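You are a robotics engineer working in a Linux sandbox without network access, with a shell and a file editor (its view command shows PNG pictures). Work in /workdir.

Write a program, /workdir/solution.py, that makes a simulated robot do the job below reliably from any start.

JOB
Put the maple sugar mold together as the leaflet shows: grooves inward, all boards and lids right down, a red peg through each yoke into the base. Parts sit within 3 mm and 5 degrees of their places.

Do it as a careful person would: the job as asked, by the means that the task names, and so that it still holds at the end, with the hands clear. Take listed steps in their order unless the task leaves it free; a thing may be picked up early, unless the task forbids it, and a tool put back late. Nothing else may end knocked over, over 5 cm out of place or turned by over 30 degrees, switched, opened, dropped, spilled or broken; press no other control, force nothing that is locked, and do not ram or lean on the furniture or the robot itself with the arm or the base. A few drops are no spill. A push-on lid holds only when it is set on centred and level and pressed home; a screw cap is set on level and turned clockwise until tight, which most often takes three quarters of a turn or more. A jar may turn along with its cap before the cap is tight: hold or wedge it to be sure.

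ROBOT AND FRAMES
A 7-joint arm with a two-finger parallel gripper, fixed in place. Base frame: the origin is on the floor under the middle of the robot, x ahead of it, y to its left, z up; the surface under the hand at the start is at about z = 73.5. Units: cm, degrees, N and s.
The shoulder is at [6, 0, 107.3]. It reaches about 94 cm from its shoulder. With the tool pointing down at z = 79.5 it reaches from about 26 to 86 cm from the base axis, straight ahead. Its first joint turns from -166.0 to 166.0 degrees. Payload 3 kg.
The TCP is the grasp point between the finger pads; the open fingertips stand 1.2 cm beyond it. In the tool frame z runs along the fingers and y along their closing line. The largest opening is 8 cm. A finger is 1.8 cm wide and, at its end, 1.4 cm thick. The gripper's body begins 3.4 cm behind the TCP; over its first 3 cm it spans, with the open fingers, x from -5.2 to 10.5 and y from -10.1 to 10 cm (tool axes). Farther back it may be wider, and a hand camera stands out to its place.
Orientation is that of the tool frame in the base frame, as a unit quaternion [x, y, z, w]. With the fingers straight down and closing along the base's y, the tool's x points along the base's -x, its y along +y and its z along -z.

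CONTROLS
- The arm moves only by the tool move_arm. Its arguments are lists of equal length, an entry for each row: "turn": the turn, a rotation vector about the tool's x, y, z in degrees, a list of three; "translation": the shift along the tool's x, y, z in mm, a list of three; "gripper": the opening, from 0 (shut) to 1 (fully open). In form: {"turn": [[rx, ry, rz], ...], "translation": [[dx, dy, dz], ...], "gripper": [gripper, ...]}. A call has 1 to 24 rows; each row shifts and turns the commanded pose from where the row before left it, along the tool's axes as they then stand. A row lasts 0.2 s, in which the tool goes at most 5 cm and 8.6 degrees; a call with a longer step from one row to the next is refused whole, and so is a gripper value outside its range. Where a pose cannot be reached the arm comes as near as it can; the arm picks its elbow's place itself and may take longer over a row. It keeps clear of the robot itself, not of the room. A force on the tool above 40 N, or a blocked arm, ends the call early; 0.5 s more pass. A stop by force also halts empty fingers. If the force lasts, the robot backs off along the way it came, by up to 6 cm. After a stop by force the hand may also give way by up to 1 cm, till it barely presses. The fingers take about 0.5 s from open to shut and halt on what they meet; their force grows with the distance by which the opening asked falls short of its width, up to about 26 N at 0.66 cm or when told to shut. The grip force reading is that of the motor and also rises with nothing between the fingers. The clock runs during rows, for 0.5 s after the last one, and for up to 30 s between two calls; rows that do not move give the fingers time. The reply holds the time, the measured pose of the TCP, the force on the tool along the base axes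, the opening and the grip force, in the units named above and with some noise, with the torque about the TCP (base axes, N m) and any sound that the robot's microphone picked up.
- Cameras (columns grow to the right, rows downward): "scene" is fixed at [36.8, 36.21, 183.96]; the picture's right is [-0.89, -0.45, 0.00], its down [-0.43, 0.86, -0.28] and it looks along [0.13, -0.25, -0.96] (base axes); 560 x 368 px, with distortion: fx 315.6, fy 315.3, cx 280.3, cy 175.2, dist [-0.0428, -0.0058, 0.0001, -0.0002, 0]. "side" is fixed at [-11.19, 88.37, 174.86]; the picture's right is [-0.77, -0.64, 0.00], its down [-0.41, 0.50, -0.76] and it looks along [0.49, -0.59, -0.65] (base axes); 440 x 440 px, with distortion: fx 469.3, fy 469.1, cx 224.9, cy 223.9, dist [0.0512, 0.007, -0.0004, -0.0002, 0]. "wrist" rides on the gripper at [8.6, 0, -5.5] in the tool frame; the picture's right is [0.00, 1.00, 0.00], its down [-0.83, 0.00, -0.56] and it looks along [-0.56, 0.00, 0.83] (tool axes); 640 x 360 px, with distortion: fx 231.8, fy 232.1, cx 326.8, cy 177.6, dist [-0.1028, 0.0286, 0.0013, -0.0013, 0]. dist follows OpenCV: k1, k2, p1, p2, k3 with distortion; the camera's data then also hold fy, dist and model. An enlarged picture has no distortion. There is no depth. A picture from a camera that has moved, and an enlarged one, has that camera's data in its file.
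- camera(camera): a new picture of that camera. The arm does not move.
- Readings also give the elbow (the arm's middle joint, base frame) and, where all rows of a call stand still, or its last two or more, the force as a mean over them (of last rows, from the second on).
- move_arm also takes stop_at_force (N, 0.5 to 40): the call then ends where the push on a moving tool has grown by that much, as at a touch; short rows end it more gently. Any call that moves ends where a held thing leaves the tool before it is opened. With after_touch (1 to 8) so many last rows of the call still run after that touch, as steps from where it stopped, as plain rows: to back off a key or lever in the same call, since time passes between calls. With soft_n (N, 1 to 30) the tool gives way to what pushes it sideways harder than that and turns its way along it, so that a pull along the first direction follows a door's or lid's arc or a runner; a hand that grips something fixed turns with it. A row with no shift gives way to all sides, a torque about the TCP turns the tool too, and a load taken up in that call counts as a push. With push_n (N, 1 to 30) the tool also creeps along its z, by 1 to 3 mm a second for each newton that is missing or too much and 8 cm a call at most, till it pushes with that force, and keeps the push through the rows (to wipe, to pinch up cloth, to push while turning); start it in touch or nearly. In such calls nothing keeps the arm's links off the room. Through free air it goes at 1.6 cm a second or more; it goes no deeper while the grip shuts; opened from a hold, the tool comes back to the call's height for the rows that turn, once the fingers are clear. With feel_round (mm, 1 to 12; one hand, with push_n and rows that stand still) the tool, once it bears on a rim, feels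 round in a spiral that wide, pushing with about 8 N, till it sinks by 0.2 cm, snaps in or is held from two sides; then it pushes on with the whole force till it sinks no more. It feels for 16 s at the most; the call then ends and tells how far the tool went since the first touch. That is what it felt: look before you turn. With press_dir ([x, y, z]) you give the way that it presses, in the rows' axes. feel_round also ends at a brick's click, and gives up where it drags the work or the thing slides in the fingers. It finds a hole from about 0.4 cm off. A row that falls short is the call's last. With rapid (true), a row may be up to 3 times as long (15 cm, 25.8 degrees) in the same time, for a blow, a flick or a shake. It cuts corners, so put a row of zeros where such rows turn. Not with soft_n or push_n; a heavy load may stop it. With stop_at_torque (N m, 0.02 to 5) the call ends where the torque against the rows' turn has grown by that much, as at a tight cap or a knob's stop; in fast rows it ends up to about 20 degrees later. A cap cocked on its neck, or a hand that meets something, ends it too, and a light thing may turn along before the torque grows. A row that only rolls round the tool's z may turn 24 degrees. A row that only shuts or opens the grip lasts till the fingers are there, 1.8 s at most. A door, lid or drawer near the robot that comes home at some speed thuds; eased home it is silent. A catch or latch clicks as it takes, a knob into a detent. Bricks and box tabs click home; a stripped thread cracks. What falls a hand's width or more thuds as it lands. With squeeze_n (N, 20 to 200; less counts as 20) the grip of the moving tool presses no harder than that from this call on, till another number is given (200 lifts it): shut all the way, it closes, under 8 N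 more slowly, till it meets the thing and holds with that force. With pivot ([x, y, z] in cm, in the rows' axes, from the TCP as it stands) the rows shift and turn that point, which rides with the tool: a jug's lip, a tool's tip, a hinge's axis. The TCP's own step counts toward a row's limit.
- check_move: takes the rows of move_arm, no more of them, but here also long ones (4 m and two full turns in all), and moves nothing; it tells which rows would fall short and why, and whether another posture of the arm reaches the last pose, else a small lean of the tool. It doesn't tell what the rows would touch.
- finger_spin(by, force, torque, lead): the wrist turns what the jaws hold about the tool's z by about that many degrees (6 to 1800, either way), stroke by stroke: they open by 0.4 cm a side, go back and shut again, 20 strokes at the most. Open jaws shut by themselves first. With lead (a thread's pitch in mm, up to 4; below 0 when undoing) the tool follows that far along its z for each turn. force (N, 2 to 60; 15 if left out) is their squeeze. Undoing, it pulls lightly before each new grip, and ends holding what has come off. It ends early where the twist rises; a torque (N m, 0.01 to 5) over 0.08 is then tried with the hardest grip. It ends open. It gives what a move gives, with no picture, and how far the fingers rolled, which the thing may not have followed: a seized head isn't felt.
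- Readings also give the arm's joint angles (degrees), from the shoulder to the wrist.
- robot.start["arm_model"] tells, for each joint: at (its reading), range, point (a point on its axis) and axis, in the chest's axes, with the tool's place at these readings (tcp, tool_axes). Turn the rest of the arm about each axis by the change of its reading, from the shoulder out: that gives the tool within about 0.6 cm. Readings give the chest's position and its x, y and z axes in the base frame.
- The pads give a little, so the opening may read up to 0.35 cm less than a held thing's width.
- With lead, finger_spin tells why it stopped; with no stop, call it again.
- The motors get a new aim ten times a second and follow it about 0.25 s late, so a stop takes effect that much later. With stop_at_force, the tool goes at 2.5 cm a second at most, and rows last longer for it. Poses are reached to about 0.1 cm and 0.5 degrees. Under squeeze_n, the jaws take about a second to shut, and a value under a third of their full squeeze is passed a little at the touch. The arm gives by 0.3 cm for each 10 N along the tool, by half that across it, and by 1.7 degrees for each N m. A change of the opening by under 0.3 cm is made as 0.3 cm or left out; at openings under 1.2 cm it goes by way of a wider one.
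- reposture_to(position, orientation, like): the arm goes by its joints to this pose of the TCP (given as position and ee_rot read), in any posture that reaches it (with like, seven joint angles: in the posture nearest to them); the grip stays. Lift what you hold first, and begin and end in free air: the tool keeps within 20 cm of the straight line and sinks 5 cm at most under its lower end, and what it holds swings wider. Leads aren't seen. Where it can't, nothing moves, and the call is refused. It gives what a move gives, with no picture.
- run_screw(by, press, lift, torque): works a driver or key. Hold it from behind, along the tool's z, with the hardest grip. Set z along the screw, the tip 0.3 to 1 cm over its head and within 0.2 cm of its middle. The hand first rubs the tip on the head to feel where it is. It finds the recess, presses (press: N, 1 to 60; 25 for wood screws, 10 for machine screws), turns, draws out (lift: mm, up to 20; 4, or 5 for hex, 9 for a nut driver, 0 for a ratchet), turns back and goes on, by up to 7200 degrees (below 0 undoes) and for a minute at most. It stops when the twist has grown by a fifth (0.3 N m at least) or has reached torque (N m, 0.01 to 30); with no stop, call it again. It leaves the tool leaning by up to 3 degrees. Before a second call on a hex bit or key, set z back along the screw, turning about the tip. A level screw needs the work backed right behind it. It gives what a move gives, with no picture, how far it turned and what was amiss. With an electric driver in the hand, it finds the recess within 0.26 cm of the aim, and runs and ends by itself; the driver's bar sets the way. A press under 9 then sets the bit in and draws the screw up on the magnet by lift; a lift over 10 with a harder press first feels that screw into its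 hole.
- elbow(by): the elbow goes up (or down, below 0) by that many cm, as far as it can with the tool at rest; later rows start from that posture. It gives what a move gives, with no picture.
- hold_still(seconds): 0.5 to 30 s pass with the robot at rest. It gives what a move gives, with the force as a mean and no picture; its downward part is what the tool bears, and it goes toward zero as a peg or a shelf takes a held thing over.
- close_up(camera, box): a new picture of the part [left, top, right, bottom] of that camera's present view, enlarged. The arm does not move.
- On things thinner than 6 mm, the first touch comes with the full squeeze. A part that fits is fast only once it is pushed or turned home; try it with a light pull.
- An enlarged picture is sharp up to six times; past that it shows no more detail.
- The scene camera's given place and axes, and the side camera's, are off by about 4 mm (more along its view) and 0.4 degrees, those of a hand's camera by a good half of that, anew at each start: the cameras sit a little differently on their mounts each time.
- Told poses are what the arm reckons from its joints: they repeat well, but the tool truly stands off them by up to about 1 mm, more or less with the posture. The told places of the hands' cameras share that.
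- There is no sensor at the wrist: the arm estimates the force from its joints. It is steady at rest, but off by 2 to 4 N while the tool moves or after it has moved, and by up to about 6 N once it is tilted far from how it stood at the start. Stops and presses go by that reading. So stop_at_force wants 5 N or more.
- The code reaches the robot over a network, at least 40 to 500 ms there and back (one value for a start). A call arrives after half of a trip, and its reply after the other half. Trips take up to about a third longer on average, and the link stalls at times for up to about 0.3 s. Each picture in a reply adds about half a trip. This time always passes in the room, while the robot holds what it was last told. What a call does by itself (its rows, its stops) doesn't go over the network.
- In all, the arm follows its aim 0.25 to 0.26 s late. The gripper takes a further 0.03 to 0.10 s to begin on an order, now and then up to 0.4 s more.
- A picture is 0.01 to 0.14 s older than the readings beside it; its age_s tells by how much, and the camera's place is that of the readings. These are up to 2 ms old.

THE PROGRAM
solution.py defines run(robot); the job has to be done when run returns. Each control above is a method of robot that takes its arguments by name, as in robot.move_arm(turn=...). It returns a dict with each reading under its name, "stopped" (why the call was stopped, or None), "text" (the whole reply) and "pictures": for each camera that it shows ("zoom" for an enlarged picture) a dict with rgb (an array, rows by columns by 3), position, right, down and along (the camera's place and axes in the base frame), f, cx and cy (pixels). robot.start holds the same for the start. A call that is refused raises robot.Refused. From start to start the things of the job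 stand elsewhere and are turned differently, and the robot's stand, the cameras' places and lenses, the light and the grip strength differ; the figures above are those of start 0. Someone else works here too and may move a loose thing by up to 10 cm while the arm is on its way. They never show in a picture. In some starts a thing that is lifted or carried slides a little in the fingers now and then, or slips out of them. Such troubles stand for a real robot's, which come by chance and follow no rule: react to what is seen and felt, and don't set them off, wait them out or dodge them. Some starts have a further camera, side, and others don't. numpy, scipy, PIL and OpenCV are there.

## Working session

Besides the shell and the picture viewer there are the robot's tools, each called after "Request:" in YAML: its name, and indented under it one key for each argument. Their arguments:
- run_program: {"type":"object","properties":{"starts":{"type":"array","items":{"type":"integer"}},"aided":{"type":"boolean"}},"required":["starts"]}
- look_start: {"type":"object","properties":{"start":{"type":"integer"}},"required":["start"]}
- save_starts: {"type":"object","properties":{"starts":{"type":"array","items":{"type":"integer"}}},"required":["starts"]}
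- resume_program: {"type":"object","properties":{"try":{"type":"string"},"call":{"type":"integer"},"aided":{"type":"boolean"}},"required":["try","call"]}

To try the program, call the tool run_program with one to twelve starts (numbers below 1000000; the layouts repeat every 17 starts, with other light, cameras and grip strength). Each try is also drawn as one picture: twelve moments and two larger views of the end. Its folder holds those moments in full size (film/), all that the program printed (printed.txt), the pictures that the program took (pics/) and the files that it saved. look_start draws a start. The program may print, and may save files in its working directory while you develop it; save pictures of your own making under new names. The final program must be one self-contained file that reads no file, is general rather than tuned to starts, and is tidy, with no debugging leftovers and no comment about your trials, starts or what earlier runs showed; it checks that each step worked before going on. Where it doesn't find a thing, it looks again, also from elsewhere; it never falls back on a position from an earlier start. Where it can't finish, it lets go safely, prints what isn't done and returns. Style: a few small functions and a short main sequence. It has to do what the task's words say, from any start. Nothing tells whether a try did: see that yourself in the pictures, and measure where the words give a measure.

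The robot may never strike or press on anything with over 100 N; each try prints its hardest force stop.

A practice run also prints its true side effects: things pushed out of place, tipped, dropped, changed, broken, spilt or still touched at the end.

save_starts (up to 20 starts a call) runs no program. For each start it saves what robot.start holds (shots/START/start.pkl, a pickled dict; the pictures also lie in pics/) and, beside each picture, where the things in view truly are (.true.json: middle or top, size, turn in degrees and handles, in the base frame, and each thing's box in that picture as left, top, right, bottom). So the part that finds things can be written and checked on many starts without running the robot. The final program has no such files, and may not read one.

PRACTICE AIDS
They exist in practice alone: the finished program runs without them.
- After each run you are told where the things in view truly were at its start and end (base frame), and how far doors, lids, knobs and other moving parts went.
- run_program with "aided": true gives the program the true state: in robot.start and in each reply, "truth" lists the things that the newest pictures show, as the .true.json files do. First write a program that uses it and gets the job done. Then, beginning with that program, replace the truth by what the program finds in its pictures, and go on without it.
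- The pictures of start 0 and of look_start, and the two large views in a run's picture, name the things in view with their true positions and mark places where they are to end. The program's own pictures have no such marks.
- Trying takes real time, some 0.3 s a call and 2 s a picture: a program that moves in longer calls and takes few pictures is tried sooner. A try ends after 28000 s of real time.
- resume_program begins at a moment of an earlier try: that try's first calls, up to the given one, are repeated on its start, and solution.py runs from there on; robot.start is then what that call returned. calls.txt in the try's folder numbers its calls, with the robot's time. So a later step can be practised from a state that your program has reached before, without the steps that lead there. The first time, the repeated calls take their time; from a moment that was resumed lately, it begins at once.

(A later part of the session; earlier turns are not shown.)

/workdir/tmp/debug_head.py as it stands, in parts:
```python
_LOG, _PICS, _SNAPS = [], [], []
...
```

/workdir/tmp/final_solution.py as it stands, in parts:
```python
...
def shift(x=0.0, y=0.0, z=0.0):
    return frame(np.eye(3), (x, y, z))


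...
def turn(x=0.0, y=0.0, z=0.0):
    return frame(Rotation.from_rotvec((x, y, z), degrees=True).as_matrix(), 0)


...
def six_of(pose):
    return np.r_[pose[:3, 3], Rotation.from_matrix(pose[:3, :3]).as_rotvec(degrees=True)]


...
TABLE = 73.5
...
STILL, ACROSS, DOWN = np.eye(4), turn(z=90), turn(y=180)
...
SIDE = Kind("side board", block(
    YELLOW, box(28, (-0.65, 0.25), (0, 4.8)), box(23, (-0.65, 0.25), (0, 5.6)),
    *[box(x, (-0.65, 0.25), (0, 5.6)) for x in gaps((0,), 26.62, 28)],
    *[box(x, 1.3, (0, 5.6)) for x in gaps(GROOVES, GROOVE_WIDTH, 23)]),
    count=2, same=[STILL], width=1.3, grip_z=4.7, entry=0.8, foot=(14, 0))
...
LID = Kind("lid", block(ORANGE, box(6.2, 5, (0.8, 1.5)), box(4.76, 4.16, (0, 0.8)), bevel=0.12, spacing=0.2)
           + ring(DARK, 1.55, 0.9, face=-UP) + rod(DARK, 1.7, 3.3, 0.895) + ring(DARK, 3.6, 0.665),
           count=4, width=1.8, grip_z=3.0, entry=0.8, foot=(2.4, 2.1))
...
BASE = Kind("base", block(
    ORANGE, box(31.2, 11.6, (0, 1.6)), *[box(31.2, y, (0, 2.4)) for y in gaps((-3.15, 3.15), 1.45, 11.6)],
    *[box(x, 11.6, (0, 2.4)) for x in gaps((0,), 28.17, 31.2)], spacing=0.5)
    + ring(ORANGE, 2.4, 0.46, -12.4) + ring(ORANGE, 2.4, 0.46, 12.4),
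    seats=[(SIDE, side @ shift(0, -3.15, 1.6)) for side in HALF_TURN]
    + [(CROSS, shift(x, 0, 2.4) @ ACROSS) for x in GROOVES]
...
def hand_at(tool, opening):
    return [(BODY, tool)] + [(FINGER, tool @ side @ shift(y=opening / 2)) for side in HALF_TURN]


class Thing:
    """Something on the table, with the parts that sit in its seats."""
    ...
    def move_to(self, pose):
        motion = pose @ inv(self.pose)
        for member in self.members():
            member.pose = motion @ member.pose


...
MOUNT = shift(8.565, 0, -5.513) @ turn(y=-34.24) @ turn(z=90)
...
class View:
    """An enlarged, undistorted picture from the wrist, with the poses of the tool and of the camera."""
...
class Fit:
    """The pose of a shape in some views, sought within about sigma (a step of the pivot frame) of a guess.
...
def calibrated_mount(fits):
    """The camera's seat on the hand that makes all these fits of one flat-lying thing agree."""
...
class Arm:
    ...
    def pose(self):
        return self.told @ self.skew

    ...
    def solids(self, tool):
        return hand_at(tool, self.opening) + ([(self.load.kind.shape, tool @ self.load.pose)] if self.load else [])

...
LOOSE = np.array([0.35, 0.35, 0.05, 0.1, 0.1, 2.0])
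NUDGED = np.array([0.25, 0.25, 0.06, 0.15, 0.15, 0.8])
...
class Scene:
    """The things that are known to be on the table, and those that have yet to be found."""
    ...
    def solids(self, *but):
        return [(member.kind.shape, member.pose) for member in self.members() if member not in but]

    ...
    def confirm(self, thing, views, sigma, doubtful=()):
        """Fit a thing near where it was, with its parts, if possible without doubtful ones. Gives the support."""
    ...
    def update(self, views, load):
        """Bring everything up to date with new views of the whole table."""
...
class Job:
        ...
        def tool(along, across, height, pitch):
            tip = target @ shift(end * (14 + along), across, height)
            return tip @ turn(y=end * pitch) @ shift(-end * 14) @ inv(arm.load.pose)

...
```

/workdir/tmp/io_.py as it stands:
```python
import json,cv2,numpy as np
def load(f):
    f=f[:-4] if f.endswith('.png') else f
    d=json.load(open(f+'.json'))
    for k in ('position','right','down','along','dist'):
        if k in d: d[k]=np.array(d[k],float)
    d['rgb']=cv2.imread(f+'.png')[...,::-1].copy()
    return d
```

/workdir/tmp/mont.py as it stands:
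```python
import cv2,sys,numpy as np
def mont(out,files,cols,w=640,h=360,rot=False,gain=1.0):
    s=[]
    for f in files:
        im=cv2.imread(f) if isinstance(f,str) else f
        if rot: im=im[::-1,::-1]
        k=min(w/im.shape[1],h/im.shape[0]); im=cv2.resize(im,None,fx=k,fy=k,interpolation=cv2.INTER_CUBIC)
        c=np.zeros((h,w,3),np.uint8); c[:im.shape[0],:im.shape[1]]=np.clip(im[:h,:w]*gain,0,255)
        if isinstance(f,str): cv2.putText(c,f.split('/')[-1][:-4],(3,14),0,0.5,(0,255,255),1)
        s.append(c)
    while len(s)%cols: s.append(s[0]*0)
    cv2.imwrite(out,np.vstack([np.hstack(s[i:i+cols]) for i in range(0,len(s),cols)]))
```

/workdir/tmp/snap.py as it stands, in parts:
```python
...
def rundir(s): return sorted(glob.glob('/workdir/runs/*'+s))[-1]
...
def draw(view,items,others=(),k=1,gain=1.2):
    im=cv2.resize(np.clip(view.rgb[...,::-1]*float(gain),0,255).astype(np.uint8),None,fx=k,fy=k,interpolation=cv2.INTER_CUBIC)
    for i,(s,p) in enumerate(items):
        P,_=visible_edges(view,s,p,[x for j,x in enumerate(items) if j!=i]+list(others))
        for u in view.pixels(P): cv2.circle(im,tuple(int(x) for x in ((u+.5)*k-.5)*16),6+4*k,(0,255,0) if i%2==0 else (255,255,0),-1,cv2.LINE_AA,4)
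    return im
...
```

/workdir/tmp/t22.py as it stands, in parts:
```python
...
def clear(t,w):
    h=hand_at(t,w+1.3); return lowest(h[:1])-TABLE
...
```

Request:
run_program:
  starts: [312,313,314,315,316,318]

```text
start 312: the program ran to its end; ended at 2351 s after 1362 calls; force stops 218, the hardest at 68 N; side effects: none; picture: runs/041_start312/film.png
truly, at the start (base frame, cm): sugar mold base middle [62.1, 11.0, 74.7], turned 16.0 degrees; grooved side board middle [74.9, 43.9, 76.9], turned -95.0 degrees; grooved side board middle [69.5, 44.4, 76.9], turned 85.0 degrees; cross board middle [51.0, 42.1, 76.5], turned -94.0 degrees; cross board middle [50.7, 38.0, 76.5], turned -94.0 degrees; cross board middle [50.4, 33.8, 76.5], turned -94.0 degrees; cross board middle [50.2, 29.6, 76.5], turned -94.0 degrees; cross board middle [49.9, 25.4, 76.5], turned -94.0 degrees; dark yoke middle [49.2, -11.2, 75.1], turned 102.0 degrees; red peg middle [62.5, -33.2, 78.4], turned -72.0 degrees; dark yoke middle [53.2, -19.7, 75.1], turned -95.0 degrees; red peg middle [67.2, -31.6, 78.4], turned -72.0 degrees; press lid middle [63.1, -10.7, 75.3], turned -69.0 degrees; press lid middle [67.1, -22.6, 75.3], turned -97.0 degrees; press lid middle [81.9, -10.7, 75.3], turned -68.0 degrees; press lid middle [79.7, -20.9, 75.3], turned -114.0 degrees
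truly, at the end (base frame, cm): sugar mold base middle [62.0, 10.9, 74.7], turned 15.0 degrees; grooved side board middle [62.9, 7.8, 77.9], turned -165.0 degrees; grooved side board middle [61.2, 14.0, 77.9], turned 15.0 degrees; cross board middle [57.0, 9.5, 78.3], turned -165.0 degrees; cross board middle [52.0, 8.1, 78.3], turned 15.0 degrees; cross board middle [62.0, 10.9, 78.3], turned 15.0 degrees; cross board middle [67.1, 12.4, 78.3], turned 15.0 degrees; cross board middle [72.0, 13.7, 78.3], turned 15.0 degrees; dark yoke middle [50.1, 7.7, 79.7], turned -164.0 degrees; red peg middle [50.1, 7.7, 79.1], turned -61.0 degrees; dark yoke middle [74.0, 14.2, 79.7], turned 15.0 degrees; red peg middle [74.0, 14.2, 79.1], turned -40.0 degrees; press lid middle [69.6, 12.9, 81.7], turned 16.0 degrees; press lid middle [59.6, 10.2, 81.7], turned 16.0 degrees; press lid middle [64.8, 11.5, 81.7], turned 15.0 degrees; press lid middle [54.5, 8.9, 81.7], turned -164.0 degrees
Looking again, because the base is not where it was.
Looking again, because the arm was stopped on its way.
Looking again, because the base is not where it was.
Looking again, because the arm was stopped on its way.
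Looking again, because the arm was stopped on its way.
Looking again, because the arm was stopped on its way.
Looking again, because the arm was stopped on its way.
Looking again, because the base is not where it was.
Looking again, because the arm was stopped on its way.
Looking again, because the base is not where it was.
Looking again, because the base is not where it was.
Looking again, because the arm was stopped on its way.
Looking again, because the base is not where it was.
Looking again, because the base is not where it was.
Looking again, because the arm was stopped on its way.
Looking again, because the arm was stopped on its way.
Looking again, because the lid does not go in.
The mold is put together.

start 313: the program ran to its end; ended at 823 s after 528 calls; force stops 0; side effects: none; picture: runs/041_start313/film.png
truly, at the start (base frame, cm): sugar mold base middle [73.2, 12.5, 74.7], turned -91.0 degrees; grooved side board middle [81.0, 47.9, 76.9], turned -84.0 degrees; grooved side board middle [75.6, 47.3, 76.9], turned 96.0 degrees; cross board middle [60.7, 52.5, 76.5], turned -85.0 degrees; cross board middle [61.1, 48.3, 76.5], turned -85.0 degrees; cross board middle [61.4, 44.1, 76.5], turned -85.0 degrees; cross board middle [61.8, 39.9, 76.5], turned -85.0 degrees; cross board middle [62.1, 35.8, 76.5], turned -85.0 degrees; dark yoke middle [56.6, 0.4, 75.1], turned -83.0 degrees; red peg middle [63.0, -31.4, 78.4], turned -67.0 degrees; dark yoke middle [57.8, -19.4, 75.1], turned -80.0 degrees; red peg middle [67.6, -29.4, 78.4], turned -67.0 degrees; press lid middle [65.7, -9.4, 75.3], turned -123.0 degrees; press lid middle [72.1, -21.4, 75.3], turned -91.0 degrees; press lid middle [76.4, -10.8, 75.3],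 turned 70.0 degrees; press lid middle [90.3, -18.7, 75.3], turned -74.0 degrees
truly, at the end (base frame, cm): sugar mold base middle [73.1, 12.4, 74.7], turned -91.0 degrees; grooved side board middle [76.3, 12.3, 77.9], turned -91.0 degrees; grooved side board middle [69.9, 12.4, 77.9], turned 89.0 degrees; cross board middle [73.3, 22.7, 78.3], turned -91.0 degrees; cross board middle [73.2, 17.5, 78.3], turned -91.0 degrees; cross board middle [73.2, 12.3, 78.3], turned -91.0 degrees; cross board middle [73.1, 7.2, 78.3], turned -91.0 degrees; cross board middle [73.0, 1.9, 78.3], turned -91.0 degrees; dark yoke middle [73.3, 24.7, 79.7], turned -91.0 degrees; red peg middle [72.9, 0.0, 79.1], turned -30.0 degrees; dark yoke middle [72.9, 0.0, 79.7], turned -91.0 degrees; red peg middle [73.3, 24.7, 79.1], turned -11.0 degrees; press lid middle [73.3, 20.1, 81.7], turned -91.0 degrees; press lid middle [73.0, 4.5, 81.7], turned -91.0 degrees; press lid middle [73.1, 14.9, 81.7], turned 89.0 degrees; press lid middle [73.1, 9.8, 81.7], turned -89.0 degrees
The mold is put together.

start 314: the program ran to its end; ended at 812 s after 534 calls; force stops 0; side effects: none; picture: runs/041_start314/film.png
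truly, at the start (base frame, cm): sugar mold base middle [35.5, 49.8, 74.7], turned 90.0 degrees; grooved side board middle [22.8, 81.5, 76.9], turned -37.0 degrees; grooved side board middle [19.5, 77.2, 76.9], turned 143.0 degrees; cross board middle [7.1, 71.8, 76.5], turned -70.0 degrees; cross board middle [8.6, 67.9, 76.5], turned -70.0 degrees; cross board middle [10.0, 63.9, 76.5], turned -70.0 degrees; cross board middle [11.4, 60.0, 76.5], turned -70.0 degrees; cross board middle [12.9, 56.0, 76.5], turned -70.0 degrees; dark yoke middle [43.3, 26.8, 75.1], turned 112.0 degrees; red peg middle [68.0, 27.5, 78.4], turned -77.0 degrees; dark yoke middle [47.8, 20.3, 75.1], turned -63.0 degrees; red peg middle [72.9, 28.6, 78.4], turned -77.0 degrees; press lid middle [53.5, 37.0, 75.3], turned -33.0 degrees; press lid middle [61.5, 34.3, 75.3], turned -54.0 degrees; press lid middle [66.8, 48.3, 75.3], turned -59.0 degrees; press lid middle [73.9, 39.7, 75.3], turned -40.0 degrees
truly, at the end (base frame, cm): sugar mold base middle [35.5, 49.7, 74.7], turned 90.0 degrees; grooved side board middle [38.7, 49.7, 77.9], turned -90.0 degrees; grooved side board middle [32.3, 49.7, 77.9], turned 90.0 degrees; cross board middle [35.4, 60.1, 78.3], turned -91.0 degrees; cross board middle [35.5, 54.9, 78.3], turned -91.0 degrees; cross board middle [35.4, 49.7, 78.3], turned -90.0 degrees; cross board middle [35.5, 44.5, 78.3], turned -91.0 degrees; cross board middle [35.5, 39.3, 78.3], turned -91.0 degrees; dark yoke middle [35.5, 37.3, 79.7], turned -90.0 degrees; red peg middle [35.5, 62.1, 79.1], turned -60.0 degrees; dark yoke middle [35.5, 62.1, 79.7], turned 89.0 degrees; red peg middle [35.5, 37.3, 79.1], turned -89.0 degrees; press lid middle [35.5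, 52.3, 81.7], turned -90.0 degrees; press lid middle [35.4, 47.1, 81.7], turned -91.0 degrees; press lid middle [35.4, 41.9, 81.7], turned -91.0 degrees; press lid middle [35.7, 57.5, 81.7], turned -91.0 degrees
The mold is put together.

start 315: the program ran to its end; ended at 977 s after 517 calls; force stops 0; side effects: none; picture: runs/041_start315/film.png
truly, at the start (base frame, cm): sugar mold base middle [64.8, 16.8, 74.7], turned -81.0 degrees; grooved side board middle [69.4, 52.1, 76.9], turned -108.0 degrees; grooved side board middle [64.3, 53.8, 76.9], turned 72.0 degrees; cross board middle [48.6, 60.2, 76.5], turned -88.0 degrees; cross board middle [48.7, 56.0, 76.5], turned -88.0 degrees; cross board middle [48.9, 51.8, 76.5], turned -88.0 degrees; cross board middle [49.0, 47.6, 76.5], turned -88.0 degrees; cross board middle [49.2, 43.4, 76.5], turned -88.0 degrees; dark yoke middle [49.1, 5.6, 75.1], turned -160.0 degrees; red peg middle [44.3, -23.5, 78.4], turned -103.0 degrees; dark yoke middle [45.4, -6.9, 75.1], turned -42.0 degrees; red peg middle [49.2, -24.6, 78.4], turned -103.0 degrees; press lid middle [62.9, -6.8, 75.3], turned -96.0 degrees; press lid middle [63.8, -16.9, 75.3], turned -79.0 degrees; press lid middle [71.0, -5.5, 75.3], turned -90.0 degrees; press lid middle [72.7, -19.6, 75.3], turned 70.0 degrees
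truly, at the end (base frame, cm): sugar mold base middle [64.8, 16.8, 74.7], turned -81.0 degrees; grooved side board middle [68.0, 17.2, 77.9], turned -81.0 degrees; grooved side board middle [61.7, 16.4, 77.9], turned 99.0 degrees; cross board middle [66.5, 6.5, 78.3], turned 98.0 degrees; cross board middle [65.7, 11.7, 78.3], turned 98.0 degrees; cross board middle [64.9, 16.8, 78.3], turned 98.0 degrees; cross board middle [63.3, 27.1, 78.3], turned 98.0 degrees; cross board middle [64.1, 22.0, 78.3], turned -82.0 degrees; dark yoke middle [66.7, 4.5, 79.7], turned 98.0 degrees; red peg middle [66.7, 4.5, 79.1], turned -51.0 degrees; dark yoke middle [63.0, 29.0, 79.7], turned -82.0 degrees; red peg middle [63.0, 29.0, 79.1], turned -21.0 degrees; press lid middle [64.5, 19.4, 81.7], turned -82.0 degrees; press lid middle [66.0, 9.0, 81.7], turned -82.0 degrees; press lid middle [65.3, 14.2, 81.7], turned 99.0 degrees; press lid middle [63.7, 24.5, 81.7], turned 98.0 degrees
The mold is put together.

start 316: the program ran to its end; ended at 877 s after 511 calls; force stops 0; side effects: none; picture: runs/041_start316/film.png
truly, at the start (base frame, cm): sugar mold base middle [61.3, 13.2, 74.7], turned -155.0 degrees; grooved side board middle [72.3, 42.5, 76.9], turned -91.0 degrees; grooved side board middle [66.9, 42.6, 76.9], turned 89.0 degrees; cross board middle [57.8, 52.9, 76.5], turned -109.0 degrees; cross board middle [56.5, 48.9, 76.5], turned -109.0 degrees; cross board middle [55.1, 44.9, 76.5], turned -109.0 degrees; cross board middle [53.8, 40.9, 76.5], turned -109.0 degrees; cross board middle [52.5, 36.9, 76.5], turned -109.0 degrees; dark yoke middle [50.2, -4.8, 75.1], turned -82.0 degrees; red peg middle [65.5, -22.6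, 78.4], turned -122.0 degrees; dark yoke middle [51.8, -16.9, 75.1], turned -122.0 degrees; red peg middle [69.8, -25.2, 78.4], turned -122.0 degrees; press lid middle [67.7, -6.7, 75.3], turned -76.0 degrees; press lid middle [63.3, -14.7, 75.3], turned -88.0 degrees; press lid middle [84.7, -5.9, 75.3], turned -90.0 degrees; press lid middle [80.2, -14.5, 75.3], turned -70.0 degrees
truly, at the end (base frame, cm): sugar mold base middle [61.4, 13.2, 74.7], turned -155.0 degrees; grooved side board middle [62.8, 10.3, 77.9], turned -155.0 degrees; grooved side board middle [60.1, 16.0, 77.9], turned 25.0 degrees; cross board middle [70.9, 17.6, 78.3], turned -155.0 degrees; cross board middle [66.2, 15.5, 78.3], turned -155.0 degrees; cross board middle [61.5, 13.3, 78.3], turned -155.0 degrees; cross board middle [56.7, 11.0, 78.3], turned -155.0 degrees; cross board middle [52.0, 8.8, 78.3], turned -155.0 degrees; dark yoke middle [50.2, 7.9, 79.7], turned 25.0 degrees; red peg middle [72.7, 18.4, 79.1], turned -124.0 degrees; dark yoke middle [72.7, 18.4, 79.7], turned 25.0 degrees; red peg middle [50.2, 7.9, 79.1], turned -124.0 degrees; press lid middle [63.9, 14.3, 81.7], turned 25.0 degrees; press lid middle [59.2, 12.1, 81.7], turned 25.0 degrees; press lid middle [54.5, 9.8, 81.7], turned -155.0 degrees; press lid middle [68.7, 16.4, 81.7], turned 25.0 degrees
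The mold is put together.

start 318: the program ran to its end; ended at 972 s after 549 calls; force stops 0; side effects: none; picture: runs/041_start318/film.png
truly, at the start (base frame, cm): sugar mold base middle [57.4, 7.6, 74.7], turned -94.0 degrees; grooved side board middle [70.4, 42.3, 76.9], turned -96.0 degrees; grooved side board middle [65.0, 42.9, 76.9], turned 84.0 degrees; cross board middle [49.4, 48.8, 76.5], turned -66.0 degrees; cross board middle [51.1, 45.0, 76.5], turned -66.0 degrees; cross board middle [52.8, 41.2, 76.5], turned -66.0 degrees; cross board middle [54.5, 37.3, 76.5], turned -66.0 degrees; cross board middle [56.2, 33.5, 76.5], turned -66.0 degrees; dark yoke middle [44.8, -2.1, 75.1], turned -146.0 degrees; red peg middle [47.1, -33.4, 78.4], turned -123.0 degrees; dark yoke middle [48.1, -25.5, 75.1], turned -59.0 degrees; red peg middle [51.3, -36.1, 78.4], turned -123.0 degrees; press lid middle [53.2, -14.4, 75.3], turned -67.0 degrees; press lid middle [60.1, -23.6, 75.3], turned 173.0 degrees; press lid middle [70.4, -9.3, 75.3], turned -91.0 degrees; press lid middle [71.1, -20.4, 75.3], turned -113.0 degrees
truly, at the end (base frame, cm): sugar mold base middle [57.4, 7.6, 74.7], turned -94.0 degrees; grooved side board middle [60.5, 7.4, 77.9], turned -94.0 degrees; grooved side board middle [54.2, 7.8, 77.9], turned 86.0 degrees; cross board middle [58.2, 18.0, 78.3], turned -94.0 degrees; cross board middle [57.8, 12.8, 78.3], turned -94.0 degrees; cross board middle [57.4, 7.5, 78.3], turned -94.0 degrees; cross board middle [57.0, 2.3, 78.3], turned -94.0 degrees; cross board middle [56.6, -2.8, 78.3], turned -94.0 degrees; dark yoke middle [58.2, 19.9, 79.7], turned 86.0 degrees; red peg middle [58.2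, 19.9, 79.1], turned -34.0 degrees; dark yoke middle [56.4, -4.8, 79.7], turned -94.0 degrees; red peg middle [56.4, -4.8, 79.1], turned -64.0 degrees; press lid middle [57.3, 4.9, 81.7], turned -94.0 degrees; press lid middle [58.0, 15.4, 81.7], turned -94.0 degrees; press lid middle [56.9, -0.2, 81.7], turned -94.0 degrees; press lid middle [57.6, 10.2, 81.7], turned -94.0 degrees
The mold is put together.
```

View /workdir/runs/041_start312/film.png

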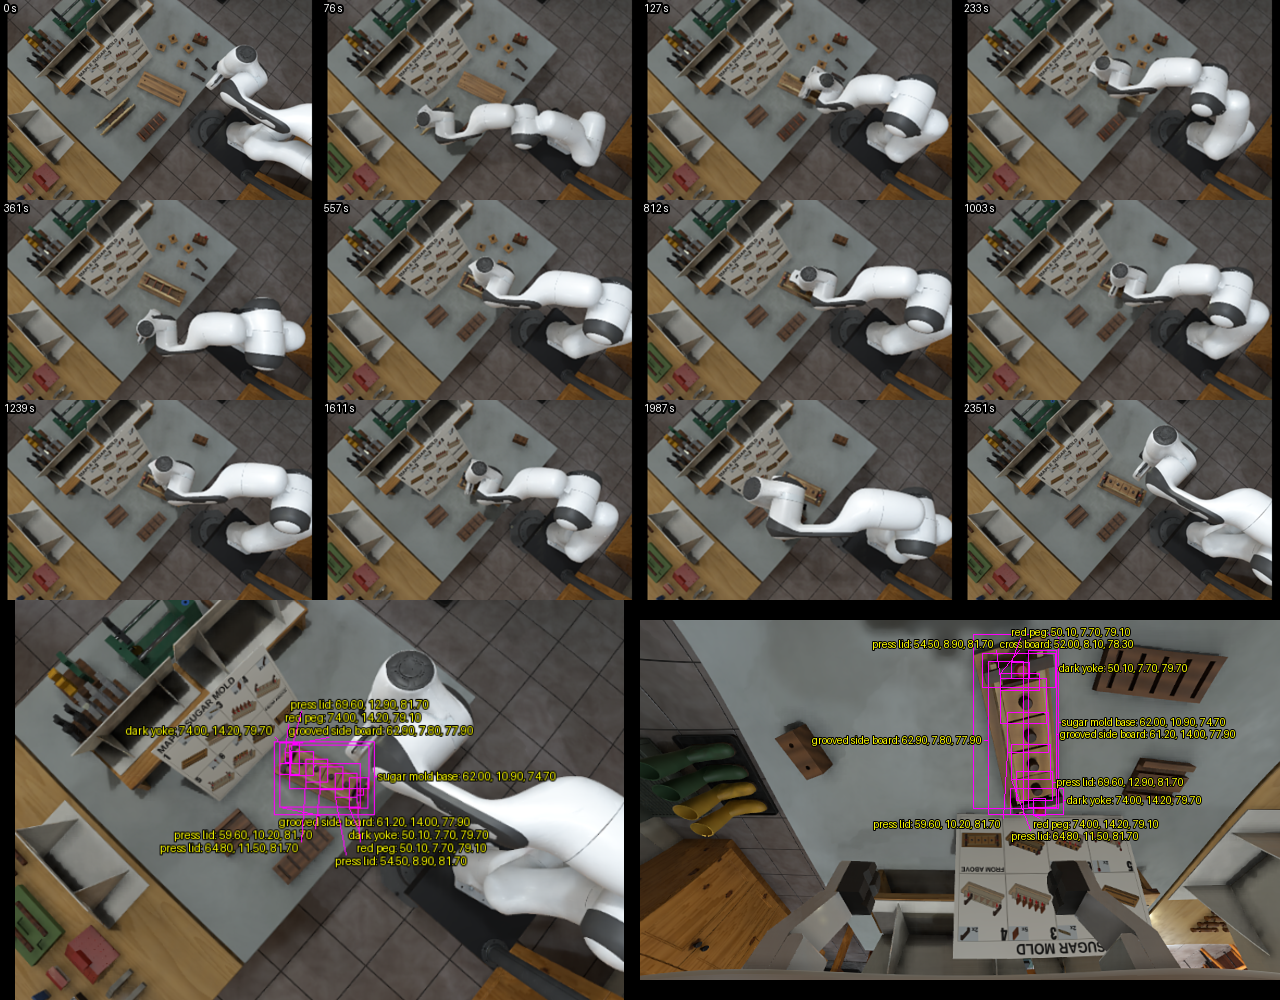

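```bash
cd /workdir/runs/041_start312; cut -c1-140 calls.txt | awk '{print $3,$4,$5,$6,$7,$8}' | sort | uniq -c | sort -rn | head; grep -n "reposture" calls.txt | head -30 | tr '\n' ';'; python3 - <<'E'
import glob,json,numpy as np
fs=sorted(glob.glob('pics/*zoom.json'),key=lambda f:int(f.split('/')[1].split('_')[0]))
print(json.load(open(fs[0])).keys())
T={int(l.split()[0]):l.split()[1] for l in open('calls.txt') if l[0].isdigit()}
out=[]
for f in fs:
    j=json.load(open(f)); n=int(f.split('/')[1].split('_')[0]); out.append((n,round(j['f']),np.round(j['position']).astype(int).tolist()))
print([n for n,f,p in out if f<215])
E
```

```text
    789 s move_arm    
    286 s hold_still    
    286 s close_up    
      1 s reposture_to    
1253:1253 2106.7 s reposture_to;dict_keys(['position', 'right', 'down', 'along', 'f', 'cx', 'cy', 'age_s'])
[3, 7, 11, 14, 48, 78, 108, 111, 115, 118, 274, 277, 280, 284, 353, 356, 359, 362, 426, 429, 433, 436, 542, 545, 548, 551, 593, 597, 600, 604, 607, 655, 658, 661, 664, 678, 682, 685, 688, 691, 705, 722, 725, 728, 731, 745, 762, 765, 768, 771, 785, 788, 791, 794, 807, 859, 862, 865, 869, 882, 886, 889, 892, 895, 909, 912, 915, 918, 948, 966, 970, 973, 976, 979, 992, 1010, 1014, 1017, 1020, 1023, 1036, 1053, 1071, 1074, 1077, 1080, 1093, 1097, 1100, 1103, 1106, 1120, 1124, 1127, 1130, 1133, 1146, 1163, 1181, 1198, 1201, 1204, 1207, 1220, 1237, 1241, 1244, 1247, 1260, 1277, 1294, 1318, 1323, 1326, 1329, 1400, 1412, 1415, 1418, 1422]
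```

```bash
cd /workdir/runs/041_start312; python3 - <<'E'
import glob,json,numpy as np,cv2
fs=sorted(glob.glob('pics/*zoom.json'),key=lambda f:int(f.split('/')[1].split('_')[0]))
T={int(l.split()[0]):l.split()[1] for l in open('calls.txt') if l[0].isdigit()}
sel=[]
for f in fs:
    j=json.load(open(f)); n=int(f.split('/')[1].split('_')[0])
    if 555<n<700: print(n,round(j['f']),np.round(j['position'],1).tolist(),np.round(j['along'],2).tolist()); sel.append(n)
ims=[]
for n in [x for x in sel if 560<x<660][:12]:
    im=cv2.resize(cv2.imread(f'pics/{n}_zoom.png'),(426,240)); cv2.putText(im,str(n),(3,16),0,0.6,(0,255,255),2); ims.append(im)
while len(ims)%3: ims.append(ims[0]*0)
cv2.imwrite('/workdir/tmp/a.png',np.vstack([np.hstack(ims[i:i+3]) for i in range(0,len(ims),3)]))
E
awk '$1>=495 && $1<=620 {printf "%s %s %s;", $1,$2,substr($4,1,1)}' calls.txt
```

```text
560 352 [65.7, 2.7, 99.4] [-0.28, 0.58, -0.76]
563 338 [62.7, 11.6, 97.0] [0.55, 0.12, -0.83]
566 336 [70.8, 6.2, 97.0] [-0.11, 0.55, -0.83]
569 335 [76.3, 14.3, 97.0] [-0.55, -0.11, -0.83]
573 339 [57.6, 10.2, 96.9] [0.55, 0.11, -0.83]
577 339 [65.7, 4.7, 97.0] [-0.11, 0.55, -0.83]
580 338 [71.2, 12.9, 96.9] [-0.55, -0.11, -0.83]
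584 907 [60.6, 12.3, 95.7] [0.59, 0.03, -0.81]
591 644 [61.1, 10.6, 91.6] [0.54, 0.16, -0.82]
593 212 [61.1, 10.6, 91.6] [0.54, 0.16, -0.82]
597 212 [34.8, 42.8, 119.8] [0.16, 0.23, -0.96]
600 212 [52.3, 22.5, 119.8] [0.25, 0.13, -0.96]
604 212 [57.2, -3.6, 119.9] [0.28, -0.02, -0.96]
607 212 [48.6, -28.7, 120.0] [0.23, -0.16, -0.96]
611 352 [57.8, 19.2, 99.4] [0.29, -0.58, -0.76]
615 352 [65.8, 2.8, 99.4] [-0.28, 0.58, -0.76]
618 638 [56.1, 9.2, 92.3] [0.55, 0.16, -0.82]
620 231 [56.1, 9.2, 92.3] [0.55, 0.16, -0.82]
636 628 [56.2, 8.9, 92.0] [0.57, 0.18, -0.8]
638 235 [56.2, 8.9, 92.0] [0.57, 0.18, -0.8]
655 212 [38.8, 31.7, 120.0] [0.2, 0.19, -0.96]
658 212 [50.3, 11.1, 119.8] [0.27, 0.07, -0.96]
661 212 [49.6, -12.4, 119.9] [0.27, -0.08, -0.96]
664 212 [37.6, -32.7, 119.8] [0.2, -0.2, -0.96]
668 354 [57.9, 19.2, 99.5] [0.28, -0.58, -0.77]
673 352 [65.8, 2.8, 99.5] [-0.28, 0.58, -0.76]
676 612 [60.8, 9.8, 90.2] [0.64, 0.23, -0.73]
678 212 [60.8, 9.8, 90.2] [0.64, 0.23, -0.73]
682 212 [57.6, -20.6, 119.9] [0.25, -0.11, -0.96]
685 212 [61.0, 7.8, 120.1] [0.28, 0.04, -0.96]
688 212 [49.7, 34.3, 119.9] [0.22, 0.17, -0.96]
691 212 [26.6, 51.3, 119.9] [0.1, 0.26, -0.96]
695 353 [57.8, 19.2, 99.4] [0.29, -0.58, -0.76]
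699 352 [65.8, 2.6, 99.4] [-0.28, 0.58, -0.76]
495 828.4 h;496 828.5 c;497 832.1 m;498 833.2 h;499 833.3 c;500 836.8 m;501 838.0 h;502 838.1 c;503 845.4 m;504 846.8 m;505 848.0 h;506 848.1 c;507 853.7 m;508 856.6 m;509 857.7 h;510 857.9 c;511 869.5 m;512 870.7 h;513 870.8 c;514 875.0 m;515 876.1 h;516 876.2 c;517 880.3 m;518 881.5 h;519 881.6 c;520 896.7 m;521 898.9 m;522 900.1 h;523 900.2 c;524 904.3 m;525 905.5 h;526 905.6 c;527 909.9 m;528 911.1 h;529 911.2 c;530 920.7 m;531 923.4 m;532 924.5 h;533 924.7 c;534 926.0 m;535 927.9 m;536 929.3 m;537 930.9 m;538 933.1 m;539 934.2 h;540 934.3 c;541 935.6 h;542 935.8 c;543 937.7 m;544 942.8 m;545 943.9 h;546 944.0 c;547 947.5 m;548 948.7 h;549 948.8 c;550 952.1 m;551 953.3 h;552 953.4 c;553 956.7 m;554 958.0 h;555 958.1 c;556 965.3 m;557 966.3 m;558 967.5 h;559 967.6 c;560 973.1 m;561 975.8 m;562 976.9 h;563 977.0 c;564 982.6 m;565 983.8 h;566 983.9 c;567 985.1 h;568 985.3 c;569 986.7 m;570 987.8 m;571 988.9 m;572 990.0 m;573 991.1 m;574 992.2 m;575 993.4 m;576 994.5 m;577 995.6 m;578 996.8 m;579 998.4 m;580 1000.1 m;581 1001.6 m;582 1002.7 h;583 1002.8 c;584 1004.1 h;585 1004.2 c;586 1005.6 m;587 1006.7 m;588 1007.8 m;589 1009.0 m;590 1010.2 m;591 1011.4 m;592 1012.6 m;593 1013.8 m;594 1014.9 m;595 1016.1 m;596 1017.7 m;597 1019.3 m;598 1020.8 m;599 1022.6 m;600 1026.7 m;601 1027.8 h;602 1028.0 c;603 1031.1 m;604 1032.2 h;605 1032.3 c;606 1035.5 m;607 1036.6 h;608 1036.7 c;609 1039.9 m;610 1041.0 h;611 1041.2 c;612 1048.8 m;613 1050.2 m;614 1051.4 h;615 1051.5 c;616 1057.1 m;617 1059.8 m;618 1060.9 h;619 1061.0 c;620 1066.8 m;
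```

View /workdir/tmp/a.png

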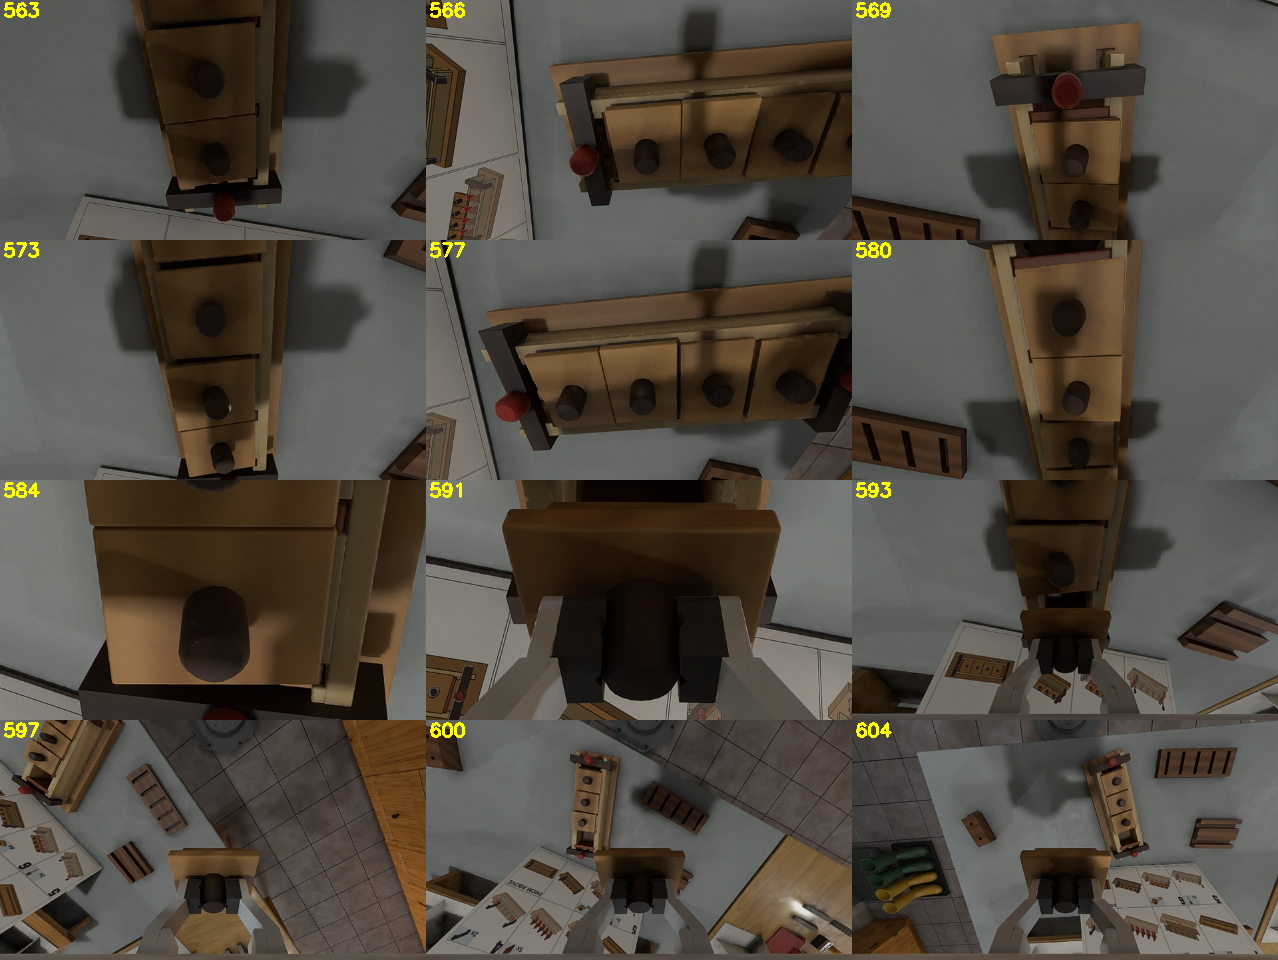

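```bash
cd /workdir; printf 'def run(robot):\n    robot.hold_still(seconds=0.5)\n' > solution.py; cd runs/041_start312; python3 - <<'E'
import glob,json,numpy as np,cv2
fs=sorted(glob.glob('pics/*zoom.json'),key=lambda f:int(f.split('/')[1].split('_')[0]))
C=[(int(l.split()[0]),l.split()[1]) for l in open('calls.txt') if 'close_up' in l]
print(len(fs),len(C))
for f,c in zip(fs,C):
    j=json.load(open(f)); n=int(f.split('/')[1].split('_')[0])
    if 430<n<595: print(n,c,round(j['f']),np.round(j['position'],1).tolist(),end=' | ')
E
```

```text
286 286
433 (388, '658.6') 212 [49.7, -12.4, 119.9] | 436 (391, '663.0') 212 [37.8, -32.6, 120.0] | 440 (395, '673.2') 352 [57.8, 19.2, 99.4] | 444 (399, '682.7') 353 [65.8, 2.8, 99.4] | 447 (402, '689.6') 828 [55.1, -13.9, 89.0] | 455 (409, '702.5') 605 [71.8, 4.7, 91.7] | 457 (411, '703.8') 297 [71.8, 4.7, 91.7] | 465 (419, '714.5') 308 [71.7, 4.7, 94.4] | 468 (422, '720.4') 813 [74.0, -13.8, 89.0] | 476 (429, '732.8') 602 [66.7, 3.4, 91.5] | 478 (431, '734.2') 239 [66.7, 3.4, 91.5] | 486 (439, '744.4') 272 [66.7, 3.3, 94.3] | 489 (442, '750.3') 908 [75.8, -28.5, 89.2] | 496 (449, '763.4') 644 [46.1, 6.3, 91.7] | 498 (451, '764.8') 220 [46.1, 6.3, 91.7] | 507 (459, '775.1') 234 [46.0, 6.4, 94.3] | 510 (462, '780.9') 828 [58.6, -21.6, 89.1] | 518 (470, '794.9') 604 [61.6, 2.0, 91.5] | 520 (472, '796.3') 234 [61.6, 2.0, 91.5] | 537 (488, '813.6') 274 [61.7, 1.9, 94.4] | 542 (493, '823.7') 212 [57.4, -20.7, 119.8] | 545 (496, '828.5') 212 [61.0, 7.8, 119.9] | 548 (499, '833.3') 212 [49.7, 34.4, 119.9] | 551 (502, '838.1') 212 [26.6, 51.4, 119.8] | 555 (506, '848.1') 352 [57.7, 19.1, 99.5] | 560 (510, '857.9') 352 [65.7, 2.7, 99.4] | 563 (513, '870.8') 338 [62.7, 11.6, 97.0] | 566 (516, '876.2') 336 [70.8, 6.2, 97.0] | 569 (519, '881.6')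 335 [76.3, 14.3, 97.0] | 573 (523, '900.2') 339 [57.6, 10.2, 96.9] | 577 (526, '905.6') 339 [65.7, 4.7, 97.0] | 580 (529, '911.2') 338 [71.2, 12.9, 96.9] | 584 (533, '924.7') 907 [60.6, 12.3, 95.7] | 591 (540, '934.3') 644 [61.1, 10.6, 91.6] | 593 (542, '935.8') 212 [61.1, 10.6, 91.6] | 
```

Request:
resume_program:
  try: "041_start312"
  call: 510

```text
start 312: the program ran to its end; ended at 859 s after 1 calls; force stops 0; side effects: none; picture: runs/042_start312/film.png
truly, at the start (base frame, cm): sugar mold base middle [62.1, 11.0, 74.7], turned 16.0 degrees; grooved side board middle [74.9, 43.9, 76.9], turned -95.0 degrees; grooved side board middle [69.5, 44.4, 76.9], turned 85.0 degrees; cross board middle [51.0, 42.1, 76.5], turned -94.0 degrees; cross board middle [50.7, 38.0, 76.5], turned -94.0 degrees; cross board middle [50.4, 33.8, 76.5], turned -94.0 degrees; cross board middle [50.2, 29.6, 76.5], turned -94.0 degrees; cross board middle [49.9, 25.4, 76.5], turned -94.0 degrees; dark yoke middle [49.2, -11.2, 75.1], turned 102.0 degrees; red peg middle [62.5, -33.2, 78.4], turned -72.0 degrees; dark yoke middle [53.2, -19.7, 75.1], turned -95.0 degrees; red peg middle [67.2, -31.6, 78.4], turned -72.0 degrees; press lid middle [63.1, -10.7, 75.3], turned -69.0 degrees; press lid middle [67.1, -22.6, 75.3], turned -97.0 degrees; press lid middle [81.9, -10.7, 75.3], turned -68.0 degrees; press lid middle [79.7, -20.9, 75.3], turned -114.0 degrees
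truly, at the end (base frame, cm): sugar mold base middle [61.9, 10.9, 74.7], turned 15.0 degrees; grooved side board middle [62.7, 7.8, 77.9], turned -165.0 degrees; grooved side board middle [61.0, 14.0, 77.9], turned 15.0 degrees; cross board middle [56.8, 9.5, 78.3], turned -165.0 degrees; cross board middle [51.8, 8.1, 78.3], turned 15.0 degrees; cross board middle [61.8, 10.9, 78.3], turned 16.0 degrees; cross board middle [66.9, 12.3, 78.3], turned 15.0 degrees; cross board middle [71.9, 13.6, 78.3], turned 15.0 degrees; dark yoke middle [50.0, 7.6, 79.7], turned -165.0 degrees; red peg middle [49.9, 7.6, 79.1], turned -61.0 degrees; dark yoke middle [73.8, 14.1, 79.7], turned 15.0 degrees; red peg middle [73.8, 14.1, 79.1], turned -40.0 degrees; press lid middle [69.5, 12.6, 82.2], turned 16.0 degrees; press lid middle [59.5, 10.1, 81.7], turned 15.0 degrees; press lid middle [64.6, 11.2, 82.2], turned 15.0 degrees; press lid middle [54.2, 8.9, 81.7], turned -165.0 degrees
```

```bash
cd /workdir; cp tmp/final_solution.py solution.py
```

```text
(no output)
```

```bash
cd /workdir/tmp; cat > rp.py <<'E'
from snap import *
from snap import _LOG
class Replay:
    def __init__(s,run):
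        s.d=rundir(run); s.N=sorted(int(f.split('/')[-1].split('_')[0]) for f in glob.glob(s.d+'/pics/*zoom.png')); s.mount=MOUNT
        sc=Scene(); sc.update([s.view(n) for n in s.N[:4]],None); s.scene=sc
        fits=[Fit([s.view(n)],BASE.shape,sc.base.pose,[0.4,0.4,0.3,0.4,0.4,1],sc.solids(sc.base)) for n in s.N[4:9]]
        s.mount=calibrated_mount(fits); s.fits=fits
    def pic(s,n):
        j=json.load(open(f'{s.d}/pics/{n:03d}_zoom.json')); j['rgb']=cv2.imread(f'{s.d}/pics/{n:03d}_zoom.png')[...,::-1]; return j
    def view(s,n,opening=8):
        v=View(s.pic(n),s.mount); v.hand=hand_at(v.tool,opening); return v
E
cat > t65.py <<'E'
from rp import *
from rp import _LOG
R=Replay('041_start312'); print(six_of(inv(MOUNT)@R.mount),[round(f.support,2) for f in R.fits])
pickle.dump(R.mount,open('m312.pkl','wb'))
base=Thing(BASE,shift(61.9,10.9,TABLE)@turn(z=15.4),range(11))
sc=Scene(); sc.base=base; sc.things=[base]
V=[R.view(n) for n in (440,444)]; print(sc.confirm(base,V,LOOSE),six_of(base.pose)); P0=base.pose.copy()
ims=[]
for hold,mold in ((455,457),(476,478)):
    v=R.view(hold,1.8)
    for k in range(4):
        g=inv(shift(z=3)@turn(z=90*k)@DOWN); f=Fit([v],LID.shape,v.tool@g,[0.3,0.03,0.45,0.4,3,3],pivot=v.tool)
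        if k==0 or f.support>best.support: best=f
    print('hold',best.support,best.count,best.moved); ims.append(draw(v,[(LID.shape,best.pose)],gain=2.2))
    load=inv(v.tool)@best.pose
    v=R.view(mold,1.8); v.hand=v.hand+[(LID.shape,v.tool@load)]
    for t in range(6):
        base.move_to(P0); _LOG.clear(); s=sc.confirm(base,[v],NUDGED); print(' mold',_LOG[0])
        if t<2:
          for seat in (0,1):
            f=Fit([v],SIDE.shape,base.pose@BASE.seats[seat][1],[0.07, 0.06, 0.02, 0.7, 0.05, 0.15],sc.solids(base.parts[seat])); print('    side',f.support.round(2),f.count,f.moved)
    ims.append(draw(v,[(base.whole,base.pose)],gain=2.2))
cv2.imwrite('a.png',np.vstack([np.hstack(ims[:2]),np.hstack(ims[2:])]))
E
python3 t65.py
```

```text
[ 0.21  0.01 -0.22 -0.01 -0.14  0.  ] [np.float64(0.85), np.float64(0.87), np.float64(0.9), np.float64(0.91), np.float64(0.99)]
0.8646740575705727 [61.87 10.89 73.51  0.1   0.01 15.7 ]
hold 0.5929948924651708 135 [ 0.05  0.01 -0.05 -0.   -0.2   0.28]
 mold confirm base 0.78 1127 [-0.06 -0. 0.01 0.07 0.08 -0.03] #0
    side 0.93 151 [ 0.   -0.01  0.01  0.04  0.    0.01]
    side 0.88 143 [-0.04  0.01 -0.01  0.14  0.01  0.08]
 mold confirm base 0.79 1127 [-0.06 -0. 0.01 0.07 0.08 -0.03] #0
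    side 0.93 151 [ 0.   -0.01  0.01  0.04  0.    0.01]
    side 0.88 143 [-0.04  0.01 -0.01  0.15  0.01  0.08]
 mold confirm base 0.78 1127 [-0.06 -0. 0.01 0.07 0.08 -0.03] #0
 mold confirm base 0.79 1127 [-0.06 -0. 0.01 0.07 0.08 -0.03] #0
 mold confirm base 0.79 1127 [-0.06 -0. 0.01 0.07 0.08 -0.03] #0
 mold confirm base 0.78 1127 [-0.06 -0. 0.01 0.07 0.08 -0.03] #0
hold 0.6282197596578601 132 [ 0.05  0.03 -0.17  0.22 -0.27  0.05]
 mold confirm base 0.70 1359 [-0.07 -0.01 -0. -0.02 0.06 0. ] #1
    side 0.77 164 [-0.   -0.01  0.01  0.06 -0.   -0.01]
    side 0.63 155 [-0.03  0.   -0.    0.02  0.01  0.06]
 mold confirm base 0.70 1359 [-0.07 -0.01 -0. -0.02 0.06 0.01] #1
    side 0.77 164 [-0.   -0.01  0.01  0.06 -0.   -0.01]
    side 0.63 155 [-0.03  0.   -0.    0.02  0.01  0.06]
 mold confirm base 0.70 1359 [-0.07 -0.01 -0. -0.02 0.06 0. ] #1
 mold confirm base 0.70 1359 [-0.07 -0.01 -0. -0.02 0.06 0. ] #1
 mold confirm base 0.70 1359 [-0.07 -0.01 -0. -0.02 0.06 0.01] #1
 mold confirm base 0.70 1359 [-0.07 -0.01 -0. -0.02 0.06 0. ] #1
```

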